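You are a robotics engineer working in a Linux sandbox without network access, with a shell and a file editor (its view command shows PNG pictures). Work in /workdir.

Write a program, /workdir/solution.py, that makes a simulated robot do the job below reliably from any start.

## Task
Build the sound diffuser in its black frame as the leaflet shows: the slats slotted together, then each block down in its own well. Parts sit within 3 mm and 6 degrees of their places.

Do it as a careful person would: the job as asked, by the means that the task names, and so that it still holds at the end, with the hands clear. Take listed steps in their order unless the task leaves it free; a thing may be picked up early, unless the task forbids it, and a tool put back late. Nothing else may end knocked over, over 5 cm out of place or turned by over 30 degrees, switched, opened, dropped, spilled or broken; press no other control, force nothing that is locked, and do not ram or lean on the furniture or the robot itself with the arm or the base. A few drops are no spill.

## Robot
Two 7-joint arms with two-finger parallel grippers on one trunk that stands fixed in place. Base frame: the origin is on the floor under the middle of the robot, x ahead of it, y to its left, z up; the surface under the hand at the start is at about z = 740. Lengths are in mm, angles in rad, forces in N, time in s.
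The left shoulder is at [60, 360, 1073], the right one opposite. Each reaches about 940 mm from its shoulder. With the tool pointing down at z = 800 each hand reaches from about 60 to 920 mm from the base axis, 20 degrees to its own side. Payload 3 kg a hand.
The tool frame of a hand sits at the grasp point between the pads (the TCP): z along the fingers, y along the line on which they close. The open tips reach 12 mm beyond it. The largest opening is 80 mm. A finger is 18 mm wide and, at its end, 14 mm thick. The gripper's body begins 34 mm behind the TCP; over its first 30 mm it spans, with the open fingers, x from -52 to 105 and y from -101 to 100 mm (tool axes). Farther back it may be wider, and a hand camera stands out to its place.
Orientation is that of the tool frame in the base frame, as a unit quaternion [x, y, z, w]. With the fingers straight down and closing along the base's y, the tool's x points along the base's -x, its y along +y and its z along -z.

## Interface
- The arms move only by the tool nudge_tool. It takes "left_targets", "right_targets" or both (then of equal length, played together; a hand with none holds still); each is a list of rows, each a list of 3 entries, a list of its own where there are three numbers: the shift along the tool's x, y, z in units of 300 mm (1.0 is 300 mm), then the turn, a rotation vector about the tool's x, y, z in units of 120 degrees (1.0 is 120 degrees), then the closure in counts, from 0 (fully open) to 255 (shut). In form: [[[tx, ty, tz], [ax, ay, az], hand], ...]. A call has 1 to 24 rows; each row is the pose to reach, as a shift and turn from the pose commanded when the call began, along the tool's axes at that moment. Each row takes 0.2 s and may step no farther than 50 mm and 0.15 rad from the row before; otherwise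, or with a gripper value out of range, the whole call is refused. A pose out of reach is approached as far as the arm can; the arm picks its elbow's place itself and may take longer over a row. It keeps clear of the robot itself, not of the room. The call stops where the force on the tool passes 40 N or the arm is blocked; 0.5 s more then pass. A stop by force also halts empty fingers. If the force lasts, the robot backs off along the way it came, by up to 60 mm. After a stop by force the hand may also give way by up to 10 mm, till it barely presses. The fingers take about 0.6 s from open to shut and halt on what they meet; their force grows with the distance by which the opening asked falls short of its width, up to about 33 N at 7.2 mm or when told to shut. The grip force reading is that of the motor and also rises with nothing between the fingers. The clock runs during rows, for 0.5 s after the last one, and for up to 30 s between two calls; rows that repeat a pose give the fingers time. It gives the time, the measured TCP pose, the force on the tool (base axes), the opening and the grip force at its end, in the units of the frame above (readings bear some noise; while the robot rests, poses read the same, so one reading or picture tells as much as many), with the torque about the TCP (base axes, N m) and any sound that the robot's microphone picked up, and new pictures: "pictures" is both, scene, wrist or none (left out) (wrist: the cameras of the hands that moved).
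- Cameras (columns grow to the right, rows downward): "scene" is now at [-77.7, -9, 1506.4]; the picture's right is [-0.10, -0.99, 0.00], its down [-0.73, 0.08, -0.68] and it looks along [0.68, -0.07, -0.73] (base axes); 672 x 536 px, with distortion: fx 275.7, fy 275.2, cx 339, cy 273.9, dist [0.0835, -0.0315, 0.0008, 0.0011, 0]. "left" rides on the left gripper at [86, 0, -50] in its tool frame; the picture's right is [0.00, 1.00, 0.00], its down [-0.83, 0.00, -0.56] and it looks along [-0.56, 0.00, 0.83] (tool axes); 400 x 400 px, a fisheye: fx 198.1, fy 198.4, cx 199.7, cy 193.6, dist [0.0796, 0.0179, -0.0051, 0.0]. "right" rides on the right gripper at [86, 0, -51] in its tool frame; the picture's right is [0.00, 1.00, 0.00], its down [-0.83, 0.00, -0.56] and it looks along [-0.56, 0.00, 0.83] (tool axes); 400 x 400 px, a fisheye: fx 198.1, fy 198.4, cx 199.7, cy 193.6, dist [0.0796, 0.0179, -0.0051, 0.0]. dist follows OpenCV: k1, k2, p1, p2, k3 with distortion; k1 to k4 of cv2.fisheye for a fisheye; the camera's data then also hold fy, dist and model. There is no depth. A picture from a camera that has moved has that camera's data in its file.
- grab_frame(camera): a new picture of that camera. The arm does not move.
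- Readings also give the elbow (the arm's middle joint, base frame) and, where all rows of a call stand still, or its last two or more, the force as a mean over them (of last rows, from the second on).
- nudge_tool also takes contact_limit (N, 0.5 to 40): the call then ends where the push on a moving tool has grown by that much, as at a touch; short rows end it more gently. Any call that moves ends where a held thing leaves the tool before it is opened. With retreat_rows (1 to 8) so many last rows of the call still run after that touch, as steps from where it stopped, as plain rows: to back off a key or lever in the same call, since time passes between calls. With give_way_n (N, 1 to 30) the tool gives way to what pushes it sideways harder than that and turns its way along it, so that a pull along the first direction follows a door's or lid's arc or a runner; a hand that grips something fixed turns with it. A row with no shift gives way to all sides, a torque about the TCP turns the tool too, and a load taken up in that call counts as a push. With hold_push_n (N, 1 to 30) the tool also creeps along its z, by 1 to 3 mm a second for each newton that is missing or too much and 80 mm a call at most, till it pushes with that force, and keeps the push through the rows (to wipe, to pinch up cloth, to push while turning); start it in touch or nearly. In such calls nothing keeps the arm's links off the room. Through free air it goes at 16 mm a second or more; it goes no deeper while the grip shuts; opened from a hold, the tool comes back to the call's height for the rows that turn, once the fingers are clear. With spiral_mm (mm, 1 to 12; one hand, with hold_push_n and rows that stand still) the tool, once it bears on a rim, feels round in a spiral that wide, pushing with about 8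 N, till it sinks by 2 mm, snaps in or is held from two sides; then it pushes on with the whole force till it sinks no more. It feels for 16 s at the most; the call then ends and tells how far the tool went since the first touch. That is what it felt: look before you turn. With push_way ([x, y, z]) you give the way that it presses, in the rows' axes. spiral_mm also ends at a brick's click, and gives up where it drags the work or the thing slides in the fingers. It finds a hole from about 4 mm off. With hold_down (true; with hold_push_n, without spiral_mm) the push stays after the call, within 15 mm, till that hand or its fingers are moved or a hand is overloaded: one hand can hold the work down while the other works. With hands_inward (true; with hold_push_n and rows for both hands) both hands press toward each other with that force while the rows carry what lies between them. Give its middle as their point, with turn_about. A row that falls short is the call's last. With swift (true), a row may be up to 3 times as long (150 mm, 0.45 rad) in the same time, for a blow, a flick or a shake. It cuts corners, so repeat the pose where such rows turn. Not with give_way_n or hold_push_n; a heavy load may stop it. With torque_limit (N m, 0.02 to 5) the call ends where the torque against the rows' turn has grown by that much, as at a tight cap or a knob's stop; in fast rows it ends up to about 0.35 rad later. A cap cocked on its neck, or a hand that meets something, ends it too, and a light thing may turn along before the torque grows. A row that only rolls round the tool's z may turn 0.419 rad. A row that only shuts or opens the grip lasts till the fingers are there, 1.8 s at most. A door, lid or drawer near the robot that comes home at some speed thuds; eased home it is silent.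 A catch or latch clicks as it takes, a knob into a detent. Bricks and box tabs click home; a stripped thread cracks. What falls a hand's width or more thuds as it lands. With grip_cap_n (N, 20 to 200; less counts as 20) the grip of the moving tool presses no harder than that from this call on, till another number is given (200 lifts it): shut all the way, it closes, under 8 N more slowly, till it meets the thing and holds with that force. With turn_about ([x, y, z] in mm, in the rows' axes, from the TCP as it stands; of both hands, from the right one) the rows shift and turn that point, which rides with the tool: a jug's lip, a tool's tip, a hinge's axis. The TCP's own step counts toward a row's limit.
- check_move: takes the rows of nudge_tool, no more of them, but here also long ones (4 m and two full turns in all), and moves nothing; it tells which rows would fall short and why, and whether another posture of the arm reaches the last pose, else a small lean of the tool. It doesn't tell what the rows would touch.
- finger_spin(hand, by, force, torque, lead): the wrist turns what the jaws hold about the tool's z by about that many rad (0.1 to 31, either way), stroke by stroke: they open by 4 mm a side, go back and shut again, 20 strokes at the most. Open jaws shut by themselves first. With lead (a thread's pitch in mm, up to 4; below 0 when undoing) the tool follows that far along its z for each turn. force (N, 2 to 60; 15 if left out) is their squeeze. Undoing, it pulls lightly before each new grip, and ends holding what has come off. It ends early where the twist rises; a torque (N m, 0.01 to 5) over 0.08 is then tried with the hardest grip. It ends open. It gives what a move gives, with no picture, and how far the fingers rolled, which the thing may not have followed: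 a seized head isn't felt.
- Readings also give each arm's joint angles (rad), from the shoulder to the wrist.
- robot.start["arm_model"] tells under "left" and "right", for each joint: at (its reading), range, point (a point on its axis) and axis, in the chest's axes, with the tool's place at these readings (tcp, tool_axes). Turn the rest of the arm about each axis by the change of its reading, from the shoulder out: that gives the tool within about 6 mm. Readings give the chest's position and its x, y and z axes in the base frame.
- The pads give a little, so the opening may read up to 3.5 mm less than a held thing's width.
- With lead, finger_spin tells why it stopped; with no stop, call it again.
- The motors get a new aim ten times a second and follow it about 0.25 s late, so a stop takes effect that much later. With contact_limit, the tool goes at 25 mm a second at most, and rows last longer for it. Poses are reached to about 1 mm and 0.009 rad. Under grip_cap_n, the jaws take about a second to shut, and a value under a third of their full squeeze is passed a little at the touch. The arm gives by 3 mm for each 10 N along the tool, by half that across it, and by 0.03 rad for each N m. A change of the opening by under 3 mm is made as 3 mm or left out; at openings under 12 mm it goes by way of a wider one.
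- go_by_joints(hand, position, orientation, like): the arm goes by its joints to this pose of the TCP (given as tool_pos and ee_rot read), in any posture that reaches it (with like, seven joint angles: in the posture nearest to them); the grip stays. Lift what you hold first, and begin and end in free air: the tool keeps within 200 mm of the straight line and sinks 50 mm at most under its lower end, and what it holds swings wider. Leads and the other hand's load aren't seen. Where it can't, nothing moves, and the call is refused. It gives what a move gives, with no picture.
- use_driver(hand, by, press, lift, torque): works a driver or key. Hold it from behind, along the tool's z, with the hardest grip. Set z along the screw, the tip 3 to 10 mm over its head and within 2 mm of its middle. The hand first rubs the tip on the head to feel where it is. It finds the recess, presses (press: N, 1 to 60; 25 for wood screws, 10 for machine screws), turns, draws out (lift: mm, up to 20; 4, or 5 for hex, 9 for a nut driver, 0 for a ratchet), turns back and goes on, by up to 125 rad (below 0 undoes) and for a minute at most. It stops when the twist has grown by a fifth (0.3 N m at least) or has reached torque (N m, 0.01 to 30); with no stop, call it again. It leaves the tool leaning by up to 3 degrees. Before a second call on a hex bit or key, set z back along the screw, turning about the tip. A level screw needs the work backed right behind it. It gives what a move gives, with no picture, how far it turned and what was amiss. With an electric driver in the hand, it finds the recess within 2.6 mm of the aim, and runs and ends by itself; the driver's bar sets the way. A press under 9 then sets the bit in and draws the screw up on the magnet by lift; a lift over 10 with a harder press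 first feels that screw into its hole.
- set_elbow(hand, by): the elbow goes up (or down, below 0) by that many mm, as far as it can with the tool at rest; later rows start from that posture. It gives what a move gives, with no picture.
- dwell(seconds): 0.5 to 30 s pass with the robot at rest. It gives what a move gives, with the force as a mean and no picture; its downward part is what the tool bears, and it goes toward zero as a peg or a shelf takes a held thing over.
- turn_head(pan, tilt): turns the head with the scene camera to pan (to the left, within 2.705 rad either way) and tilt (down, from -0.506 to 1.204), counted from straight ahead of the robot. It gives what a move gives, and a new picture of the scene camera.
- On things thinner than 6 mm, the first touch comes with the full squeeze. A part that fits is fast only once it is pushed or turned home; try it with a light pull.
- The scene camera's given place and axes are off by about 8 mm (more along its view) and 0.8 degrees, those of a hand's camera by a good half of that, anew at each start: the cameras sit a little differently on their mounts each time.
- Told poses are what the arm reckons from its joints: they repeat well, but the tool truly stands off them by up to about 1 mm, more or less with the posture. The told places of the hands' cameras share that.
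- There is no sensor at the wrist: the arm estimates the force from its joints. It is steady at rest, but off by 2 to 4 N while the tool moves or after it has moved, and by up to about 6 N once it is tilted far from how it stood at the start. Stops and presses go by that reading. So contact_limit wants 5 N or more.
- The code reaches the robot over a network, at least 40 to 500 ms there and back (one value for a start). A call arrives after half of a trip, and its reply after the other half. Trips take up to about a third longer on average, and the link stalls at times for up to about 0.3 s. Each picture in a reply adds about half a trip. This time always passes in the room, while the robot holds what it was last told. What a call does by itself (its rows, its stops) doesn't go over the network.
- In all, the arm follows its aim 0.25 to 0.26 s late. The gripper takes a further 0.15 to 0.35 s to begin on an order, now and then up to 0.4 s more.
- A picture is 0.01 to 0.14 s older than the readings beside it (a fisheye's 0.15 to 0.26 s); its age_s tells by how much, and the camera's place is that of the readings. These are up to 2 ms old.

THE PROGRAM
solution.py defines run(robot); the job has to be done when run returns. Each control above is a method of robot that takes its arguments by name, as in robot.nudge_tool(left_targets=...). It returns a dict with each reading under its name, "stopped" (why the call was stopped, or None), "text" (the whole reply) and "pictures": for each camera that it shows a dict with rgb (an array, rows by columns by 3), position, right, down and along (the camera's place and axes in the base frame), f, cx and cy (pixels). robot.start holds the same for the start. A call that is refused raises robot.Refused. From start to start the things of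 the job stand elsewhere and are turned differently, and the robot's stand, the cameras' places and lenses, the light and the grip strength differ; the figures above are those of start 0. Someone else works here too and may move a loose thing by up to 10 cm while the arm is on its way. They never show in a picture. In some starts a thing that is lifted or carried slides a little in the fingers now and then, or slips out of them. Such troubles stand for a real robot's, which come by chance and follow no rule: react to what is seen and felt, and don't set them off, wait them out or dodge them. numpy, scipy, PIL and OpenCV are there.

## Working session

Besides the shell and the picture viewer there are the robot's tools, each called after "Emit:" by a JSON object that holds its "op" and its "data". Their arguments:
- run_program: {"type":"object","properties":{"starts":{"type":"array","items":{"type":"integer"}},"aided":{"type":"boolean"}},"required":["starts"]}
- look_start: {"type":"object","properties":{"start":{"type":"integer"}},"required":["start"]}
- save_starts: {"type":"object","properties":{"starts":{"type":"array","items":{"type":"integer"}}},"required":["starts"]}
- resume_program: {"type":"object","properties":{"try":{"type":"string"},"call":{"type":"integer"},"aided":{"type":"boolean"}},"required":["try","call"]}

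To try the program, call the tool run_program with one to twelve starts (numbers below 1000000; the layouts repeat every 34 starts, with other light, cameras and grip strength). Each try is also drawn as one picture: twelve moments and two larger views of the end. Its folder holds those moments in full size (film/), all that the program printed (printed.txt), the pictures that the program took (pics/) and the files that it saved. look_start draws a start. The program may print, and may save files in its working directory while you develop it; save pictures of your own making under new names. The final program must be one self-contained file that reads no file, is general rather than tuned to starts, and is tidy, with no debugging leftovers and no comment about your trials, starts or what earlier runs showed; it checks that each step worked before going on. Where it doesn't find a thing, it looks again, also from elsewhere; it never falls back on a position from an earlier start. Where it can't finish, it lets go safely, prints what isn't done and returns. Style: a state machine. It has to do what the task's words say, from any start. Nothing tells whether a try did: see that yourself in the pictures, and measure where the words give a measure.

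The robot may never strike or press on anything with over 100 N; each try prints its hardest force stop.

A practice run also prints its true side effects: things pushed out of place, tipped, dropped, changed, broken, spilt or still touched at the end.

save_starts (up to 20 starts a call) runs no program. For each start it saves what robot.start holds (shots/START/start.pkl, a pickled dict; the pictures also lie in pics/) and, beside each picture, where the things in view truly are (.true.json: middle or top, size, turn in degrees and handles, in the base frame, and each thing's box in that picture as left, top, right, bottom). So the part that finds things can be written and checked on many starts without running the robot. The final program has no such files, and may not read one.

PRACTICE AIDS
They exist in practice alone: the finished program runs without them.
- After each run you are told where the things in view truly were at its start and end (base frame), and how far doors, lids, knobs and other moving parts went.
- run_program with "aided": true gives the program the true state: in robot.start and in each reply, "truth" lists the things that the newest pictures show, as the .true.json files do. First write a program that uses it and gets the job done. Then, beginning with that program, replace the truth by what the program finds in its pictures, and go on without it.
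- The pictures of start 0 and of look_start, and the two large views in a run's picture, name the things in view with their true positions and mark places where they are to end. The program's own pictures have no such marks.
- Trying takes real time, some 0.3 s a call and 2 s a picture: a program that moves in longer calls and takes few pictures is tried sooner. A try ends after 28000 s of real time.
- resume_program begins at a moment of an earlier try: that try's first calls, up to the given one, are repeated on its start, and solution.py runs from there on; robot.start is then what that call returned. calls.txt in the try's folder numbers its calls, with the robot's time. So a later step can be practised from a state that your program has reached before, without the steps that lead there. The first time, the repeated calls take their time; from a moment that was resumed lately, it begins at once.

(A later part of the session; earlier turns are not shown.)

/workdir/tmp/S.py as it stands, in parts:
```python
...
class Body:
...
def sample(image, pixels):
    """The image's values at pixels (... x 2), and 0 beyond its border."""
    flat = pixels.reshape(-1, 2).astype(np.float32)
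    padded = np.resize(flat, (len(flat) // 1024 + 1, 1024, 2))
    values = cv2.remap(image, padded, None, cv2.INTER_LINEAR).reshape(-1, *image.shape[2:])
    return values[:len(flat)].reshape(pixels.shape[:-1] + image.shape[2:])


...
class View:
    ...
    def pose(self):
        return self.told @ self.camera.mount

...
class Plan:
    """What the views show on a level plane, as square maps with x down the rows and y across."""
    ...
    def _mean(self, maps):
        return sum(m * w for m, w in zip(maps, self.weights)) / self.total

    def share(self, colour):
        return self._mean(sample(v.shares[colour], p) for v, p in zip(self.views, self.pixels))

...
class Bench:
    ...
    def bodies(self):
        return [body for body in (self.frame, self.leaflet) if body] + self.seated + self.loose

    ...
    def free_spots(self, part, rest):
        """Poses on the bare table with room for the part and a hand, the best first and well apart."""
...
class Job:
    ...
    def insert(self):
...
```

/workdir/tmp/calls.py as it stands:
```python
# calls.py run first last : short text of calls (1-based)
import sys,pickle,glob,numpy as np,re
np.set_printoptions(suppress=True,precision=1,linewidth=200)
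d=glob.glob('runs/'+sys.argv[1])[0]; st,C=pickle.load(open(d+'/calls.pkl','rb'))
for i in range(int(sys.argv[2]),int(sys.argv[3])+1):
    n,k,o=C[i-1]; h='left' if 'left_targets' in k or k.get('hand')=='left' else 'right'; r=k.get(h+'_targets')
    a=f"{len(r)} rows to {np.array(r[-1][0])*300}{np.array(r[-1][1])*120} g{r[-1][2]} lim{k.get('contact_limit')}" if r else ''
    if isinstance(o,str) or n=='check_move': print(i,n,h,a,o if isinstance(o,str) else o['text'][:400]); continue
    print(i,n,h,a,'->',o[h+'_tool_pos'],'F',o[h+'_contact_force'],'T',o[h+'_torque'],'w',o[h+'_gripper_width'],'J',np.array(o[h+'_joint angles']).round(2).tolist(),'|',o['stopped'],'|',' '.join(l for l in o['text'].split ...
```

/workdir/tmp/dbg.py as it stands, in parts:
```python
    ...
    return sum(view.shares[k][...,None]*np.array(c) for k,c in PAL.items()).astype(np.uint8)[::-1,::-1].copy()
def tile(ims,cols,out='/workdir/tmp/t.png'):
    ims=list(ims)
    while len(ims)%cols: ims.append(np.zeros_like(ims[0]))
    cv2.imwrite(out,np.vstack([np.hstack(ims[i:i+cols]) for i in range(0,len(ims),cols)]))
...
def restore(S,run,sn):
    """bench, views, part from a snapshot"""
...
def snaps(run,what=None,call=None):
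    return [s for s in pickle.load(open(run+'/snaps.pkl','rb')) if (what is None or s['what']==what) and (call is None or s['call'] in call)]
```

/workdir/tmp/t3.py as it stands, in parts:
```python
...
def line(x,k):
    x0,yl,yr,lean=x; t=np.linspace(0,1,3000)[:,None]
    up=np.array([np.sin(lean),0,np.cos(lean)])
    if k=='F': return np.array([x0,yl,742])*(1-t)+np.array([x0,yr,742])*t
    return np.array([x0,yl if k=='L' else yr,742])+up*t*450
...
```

```bash
cd /workdir && sed -n '1,75p' runs/027_start95/log.txt | cut -c1-220; python3 tmp/calls.py 027_start95 21 30 | cut -c1-420; cat tmp/slips.py; python3 tmp/slips.py | tail -60
```

```text
#0 t0 FIND_FRAME
   frame 0.84 [ 705.8 -135.9  731.5][-0.  0. -0.]
#3 t8 CALIBRATE
   mount True [-4.2  5.8 -4.4][-0.4  0.1 -0.2] [ 710.4 -139.4  740. ][0.  0.  0.1]
   joints left [-51.0, 418.1, 1374.2]
   mount True [-0.2 -2.4 -3.5][0.  0.2 0.2] [ 709.3 -139.3  740. ][ 0.  0. -0.]
   leaflet [ 936.3 -133.4  740. ][-0. 28. -0.]
#13 t43 SURVEY
   frame 0.78 [ 709.6 -139.5  740.7][ 0.1  0.  -0.1]
   parts 
      brown block [889.1 155.5 792.7][-0.  -0.  -0.2] 0.92 
      brown block [888.5 236.2 792.7][-0.  -0.  -0.7] 0.90 
      brown block [886.1  75.9 796.1][-0.   0.  -1.4] 0.88 
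      green block [ 795.7 -328.1  785.9][ 0. -0.  1.] 0.83 
      orange block [ 726.3 -399.   776.2][-0.  -0.   0.7] 0.87 
      orange block [ 725.7 -329.2  776.4][ 0.  -0.   1.2] 0.85 
      white block [ 657.3 -469.6  765.8][-0.  -0.   0.8] 0.94 
      white block [ 727.  -468.8  766.2][-0.  -0.   0.8] 0.87 
      white block [ 542.7 -334.7  761.7][-0.   0.  39.5] 0.85 
      white block [ 555.2 -268.5  761.7][0.  0.  3.9] 0.80 
      long slat [784.5 155.2 755.7][ 0.   0.  90.2] 0.89 
      long slat [819.8 155.2 757.3][-0.   0.  90.2] 0.88 
      short slat [748.  155.3 757. ][-0.   0.  90.2] 0.94 
      short slat [639.9 155.2 757.2][ 0.   0.  90.2] 0.92 
      short slat [712.1 155.2 756.9][-0.   0.  90.3] 0.91 
      short slat [676.1 155.4 756.1][ 0.   0.  90.1] 0.86 
      green block [ 868.  -468.1  783.7][ 0.  -0.  -0.6] 0.75 
      green block [ 865.5 -397.7  786.1][0.  0.  0.8] 0.74 
      orange block [ 796.8 -398.4  775.7][ 0.  -0.   0.2] 0.82 
      orange block [ 797.2 -468.3  775.7][-0.  -0.  -0.2] 0.80 
      missing {}
   cpu 15
#20 t62 LOOK_CLOSER
#20 t62 PLAN
== left aside brown block from [888.5 236.2 792.7][-0.  -0.  -0.7] to [450.4   1.3 792.5][0. 0. 0.] grip [ 0.   0.  45.2][  0. -25.   0.] cost 3.1 open 58 slant 0
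#21 t62 APPROACH
   examine brown block 0.93 moved [ 0.1 -0.5  2.1][-0.1 -0.   0.7]
#22 t81 GRASP
   touch 7 free short of end [ 0.5  0.3 -0.3] F [0.6, -1.3, 0.2] T [0.17, 0.08, 0.13]
   width 38.1
#25 t86 CARRY
   grip 0.82 part moved in tool [1.9 0.4 3.1][-0.1 -1.6  0.1]
#27 t92 SET_DOWN
!!! TROUBLE the part has slipped from the fingers
#31 t98 RECOVER
   joints left [-51.8, 419.9, 1374.0]
#34 t104 SURVEY
   frame 0.8 [ 710.1 -138.9  740.5][0.  0.  0.2]
   parts 
      brown block [888.4 155.4 793.1][-0.1 -0.   0.2] 0.92 
      brown block [886.   75.9 795.5][-0.1 -0.  -1.4] 0.88 
      green block [ 796.4 -328.1  785.4][ 0.  -0.   0.6] 0.92 
      orange block [ 726.7 -399.   775.9][-0.  -0.   0.6] 0.90 
      orange block [ 726.1 -329.   776.2][ 0.  -0.   0.9] 0.85 
      white block [ 657.7 -469.7  765.2][-0.  -0.   0.5] 0.93 
      white block [ 727.4 -468.8  765.9][-0. -0.  1.] 0.90 
      white block [ 543.1 -334.3  760.8][-0.   0.  39.1] 0.88 
      white block [ 555.7 -268.2  761.5][ 0.  -0.   3.2] 0.79 
      long slat [784.3 154.9 756.6][ 0.   0.  90.3] 0.91 
      long slat [819.8 155.  757.6][-0.   0.  90.2] 0.85 
      short slat [748.1 155.  757. ][ 0.   0.  90.1] 0.94 
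      short slat [640.  155.  757.1][ 0.1  0.  90.1] 0.94 
      short slat [712.3 154.9 756.9][-0.   0.  90.3] 0.90 
      short slat [676.2 154.9 757.1][-0.   0.  90.1] 0.87 
      green block [ 868.  -467.9  784.1][ 0.  -0.  -0.2] 0.90 
      green block [ 866.1 -397.7  786. ][ 0.  -0.   0.6] 0.94 
      orange block [ 797.3 -398.4  775.2][ 0.  -0.1  0.3] 0.81 
      orange block [ 797.9 -468.3  775.2][-0.  -0.1  0.2] 0.80 
      missing {'brown block': 1}
   cpu 11
#43 t132 LOOK_CLOSER
   guess brown block [826.7  81.9 820.2][-2.2  1.3 -1.6] 0.38 of 1
   judged 0.1 [] missing {'brown block': 1}
#46 t154 LOOK_CLOSER
#46 t154 SURVEY
21 check_move left 6 rows to [ 333.7 -122.6  152.6][ -0.1 -25.   -0. ] g0 limNone every row is in reach
22 nudge_tool left 8 rows to [-104.2  112.6  104.5][  0.1 -25.    0.7] g70 limNone -> [888.1, 236.9, 885.4] F [0.1, -1.1, 1.3] T [0.3, 0.13, 0.0] w 58.0 J [0.27, 0.98, -0.17, 1.2, 0.12, 0.55, 0.11] | None | left joints allow a turn about the tool's z of: [4.189, -2.269]
23 nudge_tool left 1 rows to [-0.2 -0.5  0. ][-0.2 -0.1 -0.7] g70 limNone -> [889.1, 236.0, 885.0] F [0.2, -0.1, 1.1] T [0.2, 0.18, -0.08] w 58.0 J [0.27, 0.98, -0.18, 1.19, 0.12, 0.56, 0.12] | None | left joints allow a turn about the tool's z of: [4.189, -2.269]
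24 nudge_tool left 3 rows to [19.2  0.  41.1][0. 0. 0.] g70 lim7 -> [889.1, 236.1, 839.7] F [0.6, -1.3, 0.2] T [0.17, 0.08, 0.13] w 58.0 J [0.26, 1.07, -0.16, 1.16, 0.12, 0.5, 0.12] | None | left joints allow a turn about the tool's z of: [4.189, -2.269]
25 nudge_tool left 2 rows to [0. 0. 0.][0. 0. 0.] g255 limNone -> [888.9, 236.1, 841.1] F [-1.1, -0.5, 3.6] T [0.17, -0.1, 0.07] w 38.1 J [0.27, 1.06, -0.17, 1.17, 0.12, 0.49, 0.13] | None | left joints allow a turn about the tool's z of: [4.189, -2.269]
26 nudge_tool left 6 rows to [ -53.7   -0.3 -114.8][-0. -0. -0.] g255 limNone -> [888.2, 236.4, 965.9] F [1.4, -0.5, -1.7] T [0.23, 0.14, 0.02] w 38.1 J [0.28, 0.86, -0.18, 1.2, 0.1, 0.66, 0.13] | None | left joints allow a turn about the tool's z of: [4.189, -2.269]
27 nudge_tool left 16 rows to [ 397.5 -234.2 -185. ][-0.1  0.   0.1] g255 limNone -> [450.9, 0.6, 966.2] F [0.3, -1.0, -0.3] T [0.23, 0.06, 0.04] w 38.1 J [1.14, 0.01, -0.38, 2.43, -0.7, 0.47, 1.36] | None | left joints allow a turn about the tool's z of: [4.887, -0.698]
28 nudge_tool left 1 rows to [-1.8  0.  -3.8][ 0. -0.  0.] g255 limNone -> [451.2, 0.7, 970.1] F [-0.7, -0.8, 0.2] T [0.21, -0.04, 0.0] w 38.1 J [1.14, 0.0, -0.38, 2.43, -0.69, 0.48, 1.35] | None | left joints allow a turn about the tool's z of: [4.887, -0.698]
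29 nudge_tool left 1 rows to [-0.1 -0.2  0.7][ 0.2  1.6 -0. ] g255 limNone -> [451.5, 0.2, 969.8] F [0.4, -1.2, 0.7] T [0.28, 0.03, 0.1] w 38.1 J [1.14, 0.01, -0.38, 2.43, -0.63, 0.48, 1.3] | None | left joints allow a turn about the tool's z of: [4.887, -0.698]
30 nudge_tool left 3 rows to [ 47.3   0.3 109.2][0. 0. 0.] g255 lim8 -> [451.6, 0.1, 919.4] F [-0.5, -1.1, 2.0] T [0.26, 0.03, 0.01] w 24.8 J [1.12, 0.13, -0.38, 2.43, -0.7, 0.36, 1.39] | stopped in row 2 (left hand): the held thing left the tool; the commanded pose is now the measured one | left joints allow a turn about the tool's z of: [5.061, -0.698] heard: thud stopped in row 2 (left hand): the held thing left t
import pickle,glob,numpy as np
for d in sorted(glob.glob('runs/*/calls.pkl')):
    st,calls=pickle.load(open(d,'rb'))
    for i,(n,k,o) in enumerate(calls):
        if isinstance(o,dict) and o.get('stopped') and 'left the tool' in o['stopped']:
            h='left' if 'left_targets' in k else 'right'
            j=i
            while j>0 and not (calls[j][0]=='nudge_tool' and calls[j][1].get(h+'_targets') and calls[j][1][h+'_targets'][0][2]<250): j-=1
            print(d.split('/')[1],i,'calls since grasp',i-j-1,'grasp at',calls[j][2][h+'_tool_pos'],'stop at',o[h+'_tool_pos'],'dt',round(o['time_s']-calls[j+1][2]['time_s'],1),'rows',len(k[h+'_targets']),'w',o[h+'_gripper_width'], o['text'][:160].replace('\n',' '))
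020_start69 458 calls since grasp 2 grasp at [585.4, -528.5, 774.8] stop at [472.2, -454.5, 948.8] dt 5.2 rows 13 w 28.1 time_s: 1267.9 left_tool_pos: [400.1, 439.7, 1019.9] left_ee_rot: [0.0, 1.0, 0.0, 0.0] left_contact_force: [-1.5, 0.5, 0.7] left_mean force: [-1.66, 0.38, 0.41]
020_start71 168 calls since grasp 2 grasp at [611.1, -267.7, 784.6] stop at [658.5, -28.0, 911.7] dt 5.6 rows 10 w 0.0 time_s: 424.9 left_tool_pos: [399.9, 439.1, 1020.2] left_ee_rot: [0.0, 1.0, 0.0, 0.0] left_contact_force: [0.8, -1.8, 0.8] left_mean force: [0.83, -1.77, 0.74] 
020_start71 207 calls since grasp 2 grasp at [649.1, -88.4, 794.7] stop at [615.9, 149.6, 913.0] dt 5.1 rows 10 w 0.0 time_s: 531.9 left_tool_pos: [615.9, 149.6, 913.0] left_ee_rot: [0.705, 0.704, -0.063, 0.059] left_contact_force: [2.2, -1.2, 1.7] left_mean force: [2.21, -1.17
020_start72 229 calls since grasp 1 grasp at [626.5, -295.6, 805.6] stop at [620.0, -303.3, 865.7] dt 5.9 rows 6 w 0.0 time_s: 537.2 left_tool_pos: [399.9, 439.1, 1020.8] left_ee_rot: [0.001, 1.0, 0.001, -0.003] left_contact_force: [1.2, 0.4, 2.8] left_mean force: [1.15, 0.32, 2
020_start72 312 calls since grasp 1 grasp at [433.0, -339.4, 793.0] stop at [432.7, -339.7, 871.3] dt 1.4 rows 6 w 0.0 time_s: 727.3 left_tool_pos: [400.1, 439.9, 1019.9] left_ee_rot: [-0.001, 1.0, -0.001, -0.002] left_contact_force: [1.0, 0.9, 0.5] left_torque: [-0.2, 0.08, 0.0
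020_start72 335 calls since grasp 1 grasp at [429.5, -338.3, 792.7] stop at [433.5, -334.9, 865.5] dt 6.4 rows 6 w 0.0 time_s: 799.4 left_tool_pos: [401.1, 440.3, 1020.4] left_ee_rot: [-0.001, 1.0, 0.001, -0.001] left_contact_force: [-1.2, -0.2, 0.7] left_mean force: [-1.25, -0.
020_start72 371 calls since grasp 2 grasp at [434.3, -337.4, 792.7] stop at [565.3, -129.2, 924.0] dt 5.4 rows 10 w 0.0 time_s: 908.4 left_tool_pos: [400.0, 440.2, 1020.0] left_ee_rot: [0.001, 1.0, 0.001, 0.0] left_contact_force: [2.0, 2.6, 0.3] left_mean force: [2.05, 2.57, 0.26
020_start75 194 calls since grasp 1 grasp at [675.2, -474.2, 785.6] stop at [680.1, -469.3, 865.8] dt 6.2 rows 6 w 0.0 time_s: 474.3 left_tool_pos: [400.0, 439.4, 1020.0] left_ee_rot: [0.0, 1.0, 0.002, -0.001] left_contact_force: [1.5, -0.6, 0.1] left_mean force: [1.49, -0.61, 0
020_start75 247 calls since grasp 2 grasp at [675.9, -403.2, 804.9] stop at [705.3, -184.4, 932.5] dt 5.2 rows 9 w 0.0 time_s: 620.6 left_tool_pos: [401.7, 439.9, 1019.9] left_ee_rot: [0.0, 1.0, 0.0, -0.001] left_contact_force: [1.3, 0.8, 1.0] left_mean force: [1.32, 0.84, 0.96]
020_start75 361 calls since grasp 2 grasp at [815.8, -402.8, 816.1] stop at [705.5, -229.8, 943.8] dt 5.4 rows 9 w 0.0 time_s: 893.1 left_tool_pos: [401.1, 440.2, 1019.9] left_ee_rot: [0.0, 1.0, 0.0, -0.001] left_contact_force: [1.0, -0.2, -0.2] left_mean force: [1.0, -0.19, -0.
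020_start78 146 calls since grasp 1 grasp at [655.8, -424.3, 783.9] stop at [647.4, -432.1, 865.2] dt 5.9 rows 6 w 0.0 time_s: 374.0 left_tool_pos: [400.0, 440.0, 1020.4] left_ee_rot: [-0.001, 1.0, -0.002, 0.001] left_contact_force: [-0.1, -0.1, -1.5] left_mean force: [-0.19, -0
020_start78 171 calls since grasp 2 grasp at [559.4, -281.5, 780.4] stop at [756.9, -46.5, 911.4] dt 5.8 rows 11 w 0.0 time_s: 445.5 left_tool_pos: [400.6, 439.6, 1021.1] left_ee_rot: [-0.002, 1.0, 0.002, -0.001] left_contact_force: [-0.9, -0.1, -0.4] left_mean force: [-0.83, -0
020_start78 247 calls since grasp 2 grasp at [479.4, -233.3, 780.0] stop at [709.7, -181.6, 912.7] dt 5.2 rows 9 w 0.0 time_s: 652.1 left_tool_pos: [400.2, 439.8, 1020.3] left_ee_rot: [0.001, 1.0, 0.002, 0.0] left_contact_force: [0.9, 0.3, -1.2] left_mean force: [0.83, 0.25, -1.
020_start86 180 calls since grasp 1 grasp at [416.7, -335.2, 782.5] stop at [416.8, -334.9, 859.5] dt 1.6 rows 6 w 8.8 time_s: 490.9 left_tool_pos: [399.9, 439.7, 1019.9] left_ee_rot: [0.0, 1.0, 0.002, 0.0] left_contact_force: [-0.3, 0.5, 0.5] left_torque: [0.02, -0.15, 0.02] le
020_start86 203 calls since grasp 2 grasp at [624.6, -425.1, 786.5] stop at [563.5, -0.0, 913.0] dt 7.0 rows 14 w 0.0 time_s: 567.8 left_tool_pos: [401.5, 440.2, 1020.8] left_ee_rot: [0.001, 1.0, 0.001, -0.002] left_contact_force: [0.2, 0.3, -0.1] left_mean force: [0.25, 0.27, 
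020_start86 351 calls since grasp 1 grasp at [694.3, -285.4, 817.5] stop at [694.5, -285.4, 887.8] dt 1.5 rows 6 w 0.0 time_s: 951.7 left_tool_pos: [399.8, 439.6, 1020.2] left_ee_rot: [0.001, 1.0, 0.0, -0.001] left_contact_force: [-0.3, 0.5, -0.1] left_torque: [0.11, -0.03, 0.09
020_start86 439 calls since grasp 1 grasp at [393.1, 11.2, 832.4] stop at [393.2, 11.3, 918.7] dt 1.5 rows 6 w 0.0 time_s: 1169.7 left_tool_pos: [393.2, 11.3, 918.7] left_ee_rot: [0.003, 1.0, -0.002, 0.003] left_contact_force: [-1.1, 0.8, -0.9] left_torque: [0.01, -0.28, 0.0
020_start86 460 calls since grasp 1 grasp at [390.9, 16.6, 831.8] stop at [391.2, 16.8, 912.7] dt 1.6 rows 6 w 0.0 time_s: 1242.8 left_tool_pos: [391.2, 16.8, 912.7] left_ee_rot: [1.0, -0.006, 0.003, -0.002] left_contact_force: [-0.7, -0.2, -0.1] left_torque: [0.23, -0.19, 0
025_start73 40 calls since grasp 1 grasp at [683.6, 356.3, 769.0] stop at [683.5, 355.9, 831.1] dt 3.6 rows 6 w 0.0 time_s: 143.7 left_tool_pos: [683.5, 355.9, 831.1] left_ee_rot: [0.708, 0.706, -0.002, 0.0] left_contact_force: [-0.9, -0.7, 1.0] left_mean force: [-1.04, -0.67
025_start73 151 calls since grasp 2 grasp at [646.5, 353.0, 769.5] stop at [638.1, 270.3, 894.5] dt 4.6 rows 16 w 0.0 time_s: 468.2 left_tool_pos: [638.1, 270.3, 894.5] left_ee_rot: [0.569, 0.822, 0.002, 0.0] left_contact_force: [-0.6, 1.7, 0.1] left_mean force: [-0.6, 1.7, 0.1
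025_start76 40 calls since grasp 1 grasp at [782.8, 255.2, 770.2] stop at [783.2, 255.4, 854.4] dt 1.4 rows 6 w 0.0 time_s: 128.6 left_tool_pos: [783.2, 255.4, 854.4] left_ee_rot: [0.705, 0.704, -0.059, 0.062] left_contact_force: [0.5, -0.8, 0.9] left_torque: [-0.1, -0.19, -0
025_start76 64 calls since grasp 2 grasp at [818.7, 254.9, 770.1] stop at [731.3, -40.7, 895.6] dt 5.8 rows 11 w 0.0 time_s: 223.0 left_tool_pos: [731.3, -40.7, 895.6] left_ee_rot: [0.706, 0.703, -0.061, 0.061] left_contact_force: [0.5, -0.4, 0.6] left_mean force: [0.68, -0.51
025_start76 113 calls since grasp 1 grasp at [746.6, 252.3, 767.5] stop at [746.8, 252.7, 852.5] dt 3.1 rows 6 w 0.0 time_s: 388.5 left_tool_pos: [746.8, 252.7, 852.5] left_ee_rot: [0.707, 0.706, 0.036, 0.031] left_contact_force: [-0.6, 0.9, -0.2] left_mean force: [-0.52, 1.03
025_start79 55 calls since grasp 2 grasp at [721.1, 303.9, 767.0] stop at [587.9, 7.8, 894.4] dt 5.5 rows 12 w 0.0 time_s: 160.2 left_tool_pos: [587.9, 7.8, 894.4] left_ee_rot: [0.706, 0.708, 0.0, -0.003] left_contact_force: [-0.3, -0.1, 0.7] left_mean force: [-0.1, 0.19, 0.
025_start79 98 calls since grasp 2 grasp at [540.3, 303.0, 767.0] stop at [562.2, 233.5, 894.6] dt 4.5 rows 16 w 0.0 time_s: 291.4 left_tool_pos: [562.2, 233.5, 894.6] left_ee_rot: [0.857, 0.516, -0.002, -0.001] left_contact_force: [0.2, 0.7, 1.0] left_mean force: [0.14, 0.58,
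025_start81 45 calls since grasp 1 grasp at [684.8, 305.7, 769.4] stop at [684.6, 306.4, 852.4] dt 3.0 rows 6 w 0.0 time_s: 154.8 left_tool_pos: [684.6, 306.4, 852.4] left_ee_rot: [0.706, 0.708, 0.001, -0.001] left_contact_force: [0.2, -1.2, 0.2] left_mean force: [0.24, -1.2,
025_start81 97 calls since grasp 1 grasp at [670.7, 304.0, 756.0] stop at [669.2, 304.9, 831.4] dt 2.8 rows 5 w 0.0 time_s: 317.4 left_tool_pos: [669.2, 304.9, 831.4] left_ee_rot: [0.706, 0.708, 0.001, -0.001] left_contact_force: [1.1, -0.8, 0.8] left_mean force: [1.16, -0.73
025_start82 41 calls since grasp 1 grasp at [732.8, 204.1, 769.5] stop at [732.8, 203.6, 853.0] dt 2.7 rows 6 w 0.0 time_s: 133.9 left_tool_pos: [732.8, 203.6, 853.0] left_ee_rot: [0.707, 0.706, -0.033, 0.03] left_contact_force: [-0.9, 0.8, 0.5] left_mean force: [-0.79, 0.91,
025_start83 38 calls since grasp 2 grasp at [734.5, 306.0, 768.7] stop at [683.7, 10.8, 894.0] dt 5.7 rows 11 w 0.0 time_s: 125.3 left_tool_pos: [683.7, 10.8, 894.0] left_ee_rot: [0.707, 0.707, -0.001, -0.002] left_contact_force: [-0.5, -1.1, -1.8] left_mean force: [-0.43, -1
025_start83 61 calls since grasp 1 grasp at [695.1, -9.9, 785.6] stop at [695.2, -10.2, 852.3] dt 2.6 rows 5 w 0.0 time_s: 219.3 left_tool_pos: [695.2, -10.2, 852.3] left_ee_rot: [0.705, 0.707, 0.036, -0.034] left_contact_force: [0.0, -1.1, -0.8] left_mean force: [-0.1, -1.1
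026_start85 57 calls since grasp 1 grasp at [769.2, 203.9, 768.6] stop at [769.2, 204.3, 831.5] dt 3.2 rows 6 w 0.0 time_s: 178.6 left_tool_pos: [769.2, 204.3, 831.5] left_ee_rot: [0.708, 0.706, 0.0, -0.002] left_contact_force: [0.4, 0.9, -2.6] left_mean force: [0.37, 0.9, -2
026_start85 115 calls since grasp 1 grasp at [624.6, 204.9, 769.2] stop at [624.3, 204.2, 830.9] dt 3.3 rows 6 w 0.0 time_s: 375.6 left_tool_pos: [624.3, 204.2, 830.9] left_ee_rot: [0.708, 0.706, 0.0, 0.001] left_contact_force: [-0.1, 1.2, -0.3] left_mean force: [-0.14, 1.14, 
026_start87 72 calls since grasp 1 grasp at [589.4, 252.4, 768.6] stop at [589.8, 252.2, 831.0] dt 2.4 rows 6 w 0.0 time_s: 194.6 left_tool_pos: [589.8, 252.2, 831.0] left_ee_rot: [0.707, 0.707, 0.001, 0.001] left_contact_force: [1.2, -0.6, -0.4] left_mean force: [1.36, -0.75
026_start87 94 calls since grasp 1 grasp at [589.5, 253.1, 767.9] stop at [589.5, 253.5, 851.8] dt 2.8 rows 6 w 0.0 time_s: 280.6 left_tool_pos: [589.5, 253.5, 851.8] left_ee_rot: [0.707, 0.707, 0.0, 0.001] left_contact_force: [-0.5, -1.3, 1.4] left_mean force: [-0.54, -1.04,
026_start88 56 calls since grasp 2 grasp at [821.3, 205.0, 767.5] stop at [733.4, 9.0, 895.3] dt 6.6 rows 12 w 0.0 time_s: 161.5 left_tool_pos: [733.4, 9.0, 895.3] left_ee_rot: [0.708, 0.705, -0.031, 0.028] left_contact_force: [3.9, -0.5, -3.3] left_mean force: [3.01, -0.21,
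026_start88 82 calls since grasp 1 grasp at [755.8, -12.7, 794.1] stop at [755.8, -12.5, 855.9] dt 2.7 rows 6 w 0.0 time_s: 266.6 left_tool_pos: [399.6, 440.4, 1019.7] left_ee_rot: [0.0, 1.0, 0.0, 0.0] left_contact_force: [1.6, 0.7, -0.1] left_mean force: [1.62, 0.67, -0.02] 
026_start89 89 calls since grasp 1 grasp at [575.1, 251.6, 766.8] stop at [575.9, 251.2, 830.3] dt 3.1 rows 6 w 0.0 time_s: 234.2 left_tool_pos: [575.9, 251.2, 830.3] left_ee_rot: [0.709, 0.705, 0.0, 0.001] left_contact_force: [0.8, 0.4, -1.0] left_mean force: [0.84, 0.59, -0
026_start89 111 calls since grasp 1 grasp at [575.5, 252.2, 767.1] stop at [574.8, 252.2, 831.0] dt 2.6 rows 6 w 0.0 time_s: 318.3 left_tool_pos: [574.8, 252.2, 831.0] left_ee_rot: [0.71, 0.704, 0.0, -0.001] left_contact_force: [-0.6, 0.1, 1.2] left_mean force: [-0.65, -0.01, 
026_start90 55 calls since grasp 1 grasp at [719.6, 256.0, 770.1] stop at [719.2, 256.3, 844.7] dt 2.3 rows 5 w 0.0 time_s: 153.0 left_tool_pos: [719.2, 256.3, 844.7] left_ee_rot: [0.705, 0.71, 0.0, 0.0] left_contact_force: [-1.3, -1.4, -1.2] left_mean force: [-1.22, -1.29, -
026_start91 54 calls since grasp 1 grasp at [822.2, 303.7, 769.2] stop at [821.9, 303.4, 831.3] dt 2.4 rows 6 w 0.0 time_s: 159.7 left_tool_pos: [821.9, 303.4, 831.3] left_ee_rot: [0.707, 0.708, 0.0, 0.001] left_contact_force: [2.9, 1.1, 0.4] left_mean force: [3.02, 1.14, 0.4
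026_start91 106 calls since grasp 1 grasp at [492.7, 389.9, 753.7] stop at [492.5, 390.0, 818.6] dt 2.9 rows 6 w 0.0 time_s: 362.9 left_tool_pos: [492.5, 390.0, 818.6] left_ee_rot: [0.708, 0.707, -0.005, 0.004] left_contact_force: [1.8, -0.5, -1.1] left_mean force: [1.9, -0.56
027_start103 148 calls since grasp 2 grasp at [557.9, -462.0, 785.0] stop at [606.5, -277.5, 911.8] dt 6.7 rows 13 w 0.0 time_s: 380.3 left_tool_pos: [400.1, 440.1, 1020.2] left_ee_rot: [0.0, 1.0, 0.0, -0.002] left_contact_force: [0.7, -1.3, -0.7] left_mean force: [0.83, -1.23, -0
027_start103 171 calls since grasp 1 grasp at [451.9, -298.8, 781.2] stop at [441.2, -293.8, 864.7] dt 6.0 rows 6 w 0.0 time_s: 452.1 left_tool_pos: [400.0, 440.1, 1019.8] left_ee_rot: [-0.002, 1.0, -0.001, 0.0] left_contact_force: [1.0, -1.6, 0.5] left_mean force: [1.08, -1.54, 
027_start103 229 calls since grasp 2 grasp at [588.2, -344.2, 785.5] stop at [563.7, -49.1, 912.8] dt 5.7 rows 11 w 0.0 time_s: 592.0 left_tool_pos: [400.0, 439.8, 1019.5] left_ee_rot: [0.002, 1.0, 0.0, 0.0] left_contact_force: [-0.9, -0.4, 0.2] left_mean force: [-0.8, -0.48, 0.2
027_start92 177 calls since grasp 1 grasp at [494.8, -219.7, 781.7] stop at [487.5, -210.1, 865.5] dt 5.3 rows 6 w 0.0 time_s: 428.8 left_tool_pos: [400.1, 439.7, 1020.0] left_ee_rot: [0.002, 1.0, 0.001, -0.002] left_contact_force: [-1.1, 1.2, -0.1] left_mean force: [-1.05, 1.15
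027_start92 264 calls since grasp 2 grasp at [632.9, -227.9, 796.8] stop at [618.9, -29.2, 924.3] dt 4.7 rows 10 w 0.0 time_s: 633.3 left_tool_pos: [400.0, 439.7, 1020.0] left_ee_rot: [-0.001, 1.0, -0.001, 0.0] left_contact_force: [1.6, 0.6, 1.5] left_mean force: [1.62, 0.53, 1.
027_start92 402 calls since grasp 2 grasp at [387.2, 59.1, 832.9] stop at [589.4, -15.0, 963.7] dt 5.4 rows 11 w 0.0 time_s: 936.4 left_tool_pos: [589.4, -15.0, 963.7] left_ee_rot: [1.0, -0.004, -0.001, 0.003] left_contact_force: [0.0, 0.9, 0.8] left_mean force: [0.08, 0.86, 0
027_start93 232 calls since grasp 2 grasp at [680.4, -319.0, 805.1] stop at [704.8, -85.8, 932.1] dt 6.1 rows 9 w 0.0 time_s: 597.3 left_tool_pos: [400.1, 440.0, 1018.9] left_ee_rot: [-0.001, 1.0, 0.001, 0.003] left_contact_force: [-1.0, 0.9, 0.0] left_mean force: [-0.99, 0.93,
027_start93 310 calls since grasp 2 grasp at [750.5, -324.5, 804.4] stop at [614.8, -129.0, 931.7] dt 5.3 rows 9 w 0.0 time_s: 791.8 left_tool_pos: [401.6, 440.0, 1019.7] left_ee_rot: [0.001, 1.0, 0.0, -0.001] left_contact_force: [-1.2, 2.7, -0.2] left_mean force: [-1.25, 2.68, 
027_start93 420 calls since grasp 1 grasp at [442.6, 59.8, 832.1] stop at [453.4, 50.0, 882.9] dt 5.8 rows 6 w 0.0 time_s: 1082.0 left_tool_pos: [453.4, 50.0, 882.9] left_ee_rot: [0.106, 0.893, 0.052, -0.434] left_contact_force: [0.8, 1.2, 1.2] left_mean force: [0.88, 1.31, 
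027_start93 462 calls since grasp 1 grasp at [405.2, 20.7, 832.3] stop at [404.7, 20.4, 943.2] dt 1.7 rows 6 w 0.0 time_s: 1210.5 left_tool_pos: [404.7, 20.4, 943.2] left_ee_rot: [0.708, 0.706, -0.001, 0.002] left_contact_force: [0.9, 1.4, 0.3] left_torque: [-0.12, 0.06, -0.
027_start94 161 calls since grasp 2 grasp at [533.0, -241.3, 781.1] stop at [636.0, -151.9, 912.3] dt 7.2 rows 8 w 0.0 time_s: 461.6 left_tool_pos: [401.3, 439.9, 1020.7] left_ee_rot: [0.001, 1.0, -0.002, -0.001] left_contact_force: [0.9, -0.5, -1.0] left_mean force: [0.83, -0.5
027_start94 199 calls since grasp 2 grasp at [625.5, -285.8, 784.0] stop at [613.8, 49.5, 911.6] dt 6.9 rows 12 w 0.0 time_s: 575.3 left_tool_pos: [401.8, 440.1, 1020.5] left_ee_rot: [0.002, 1.0, 0.0, -0.001] left_contact_force: [0.3, 0.1, 0.3] left_mean force: [0.16, 0.02, 0.3
027_start94 224 calls since grasp 2 grasp at [685.7, -368.6, 786.8] stop at [616.5, 48.5, 912.8] dt 7.4 rows 14 w 0.0 time_s: 665.7 left_tool_pos: [399.9, 440.1, 1020.3] left_ee_rot: [0.0, 1.0, 0.001, 0.0] left_contact_force: [0.7, 0.6, -1.2] left_mean force: [0.89, 0.54, -1.18
027_start95 29 calls since grasp 5 grasp at [889.1, 236.1, 839.7] stop at [451.6, 0.1, 919.4] dt 10.1 rows 3 w 24.8 time_s: 96.6 left_tool_pos: [451.6, 0.1, 919.4] left_ee_rot: [-0.002, 0.979, 0.0, 0.204] left_contact_force: [-0.5, -1.1, 2.0] left_torque: [0.26, 0.03, 0.01] l
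027_start95 191 calls since grasp 1 grasp at [658.4, -469.9, 784.6] stop at [654.8, -467.5, 865.2] dt 5.7 rows 6 w 0.0 time_s: 536.5 left_tool_pos: [399.9, 440.0, 1020.0] left_ee_rot: [0.001, 1.0, -0.001, -0.002] left_contact_force: [0.7, -0.4, 0.4] left_mean force: [0.74, -0.35
027_start96 162 calls since grasp 2 grasp at [417.2, -174.9, 781.3] stop at [577.3, -95.5, 911.7] dt 5.0 rows 9 w 0.0 time_s: 407.5 left_tool_pos: [400.0, 440.3, 1020.4] left_ee_rot: [0.003, 1.0, 0.001, 0.0] left_contact_force: [-1.0, -0.2, -0.6] left_mean force: [-0.99, -0.24,
027_start96 233 calls since grasp 2 grasp at [624.2, -254.4, 805.3] stop at [655.1, -35.0, 931.9] dt 5.4 rows 9 w 0.0 time_s: 574.4 left_tool_pos: [400.2, 439.7, 1020.4] left_ee_rot: [0.0, 1.0, -0.001, 0.0] left_contact_force: [-0.5, -1.0, 1.4] left_mean force: [-0.62, -1.04, 1
027_start96 257 calls since grasp 2 grasp at [625.4, -185.1, 797.3] stop at [654.6, -34.8, 923.8] dt 5.0 rows 7 w 0.0 time_s: 654.1 left_tool_pos: [401.4, 439.9, 1020.6] left_ee_rot: [-0.001, 1.0, 0.001, 0.0] left_contact_force: [-1.4, 0.0, 0.6] left_mean force: [-1.39, 0.04, 0
027_start96 387 calls since grasp 1 grasp at [764.8, -255.3, 816.8] stop at [764.6, -254.0, 904.2] dt 1.3 rows 6 w 28.1 time_s: 960.8 left_tool_pos: [400.1, 440.4, 1020.0] left_ee_rot: [-0.001, 1.0, 0.001, 0.0] left_contact_force: [-0.9, -0.8, 0.1] left_torque: [0.04, -0.02, -0.0
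```

View /workdir/runs/027_start95/film.png

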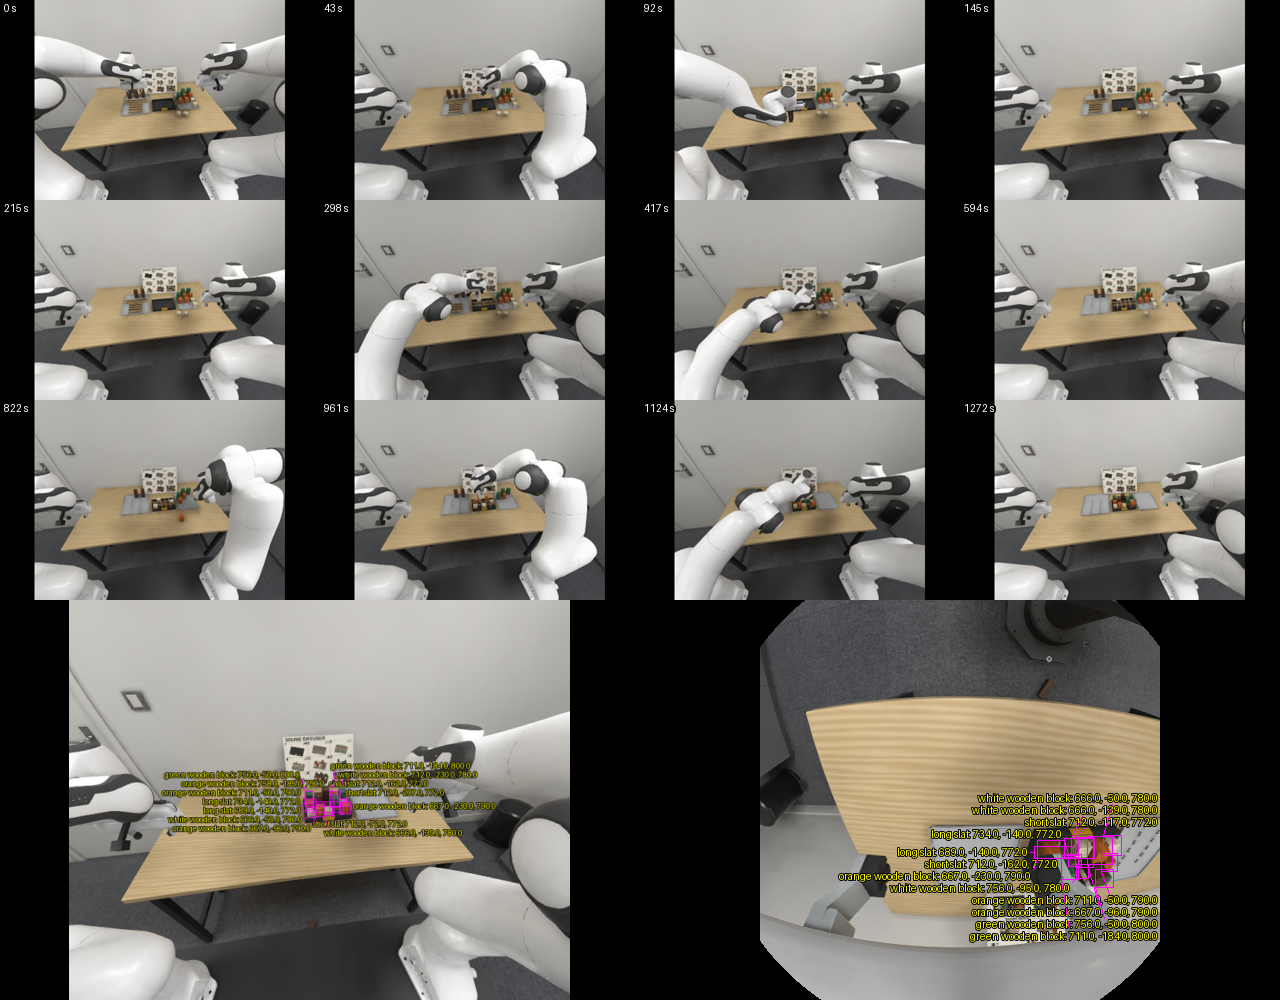

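```bash
cd /workdir && cat > tmp/t39.py <<'EOF'
# wood map with the free spots
import sys; sys.path.insert(0,'/workdir/tmp')
from dbg import *
import S
ims=[]
for a in sys.argv[1:]:
    run='runs/'+a; SN=snaps(run,'parts'); sn=SN[0]; b,V,_=restore(S,run,sn); b.views=V
    ex=[s for s in snaps(run,'examine') if s['loose']][0]; b.loose=[S.Body(k,p) for k,p in ex['loose']]
    part=b.bodies[ex['part'][2]]
    plan=S.Plan(V,b.frame.pose[:2,3]-(100,0),760,S.TABLE); rgb=np.dstack([plan._mean(S.sample(v.rgb[...,c].copy(),p) for v,p in zip(V,plan.pixels)) for c in (2,1,0)])
    im=np.clip(rgb,0,255).astype(np.uint8).copy(); im[plan.share('wood')>0.6]=im[plan.share('wood')>0.6]//2+np.array([0,90,0],np.uint8)
    px=lambda x,y:(int((y-plan.middle[1])/1.6+plan.half),int((x-plan.middle[0])/1.6+plan.half))
    for i,s in enumerate(b.free_spots(part,S.UPRIGHT)[:15]): cv2.circle(im,px(*s[:2,3]),12 if i==0 else 8 if i<4 else 4,(0,0,255),2)
    for x in (300,400,500,600): cv2.line(im,px(x,-900),px(x,900),(255,255,0),1)
    for y in (-600,0,600): cv2.line(im,px(-100,y),px(1200,y),(255,255,0),1)
    im=im[::-1,::-1][170:780].copy(); cv2.putText(im,a+str(b.frame.pose[:2,3].round()),(5,20),0,.7,(255,255,255),2); ims.append(im)
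tile(ims,2)
EOF
rm -f tmp/t.png; python3 tmp/t39.py 027_start95 027_start92 027_start93 027_start94 027_start96 027_start103
```

```text
(no output)
```

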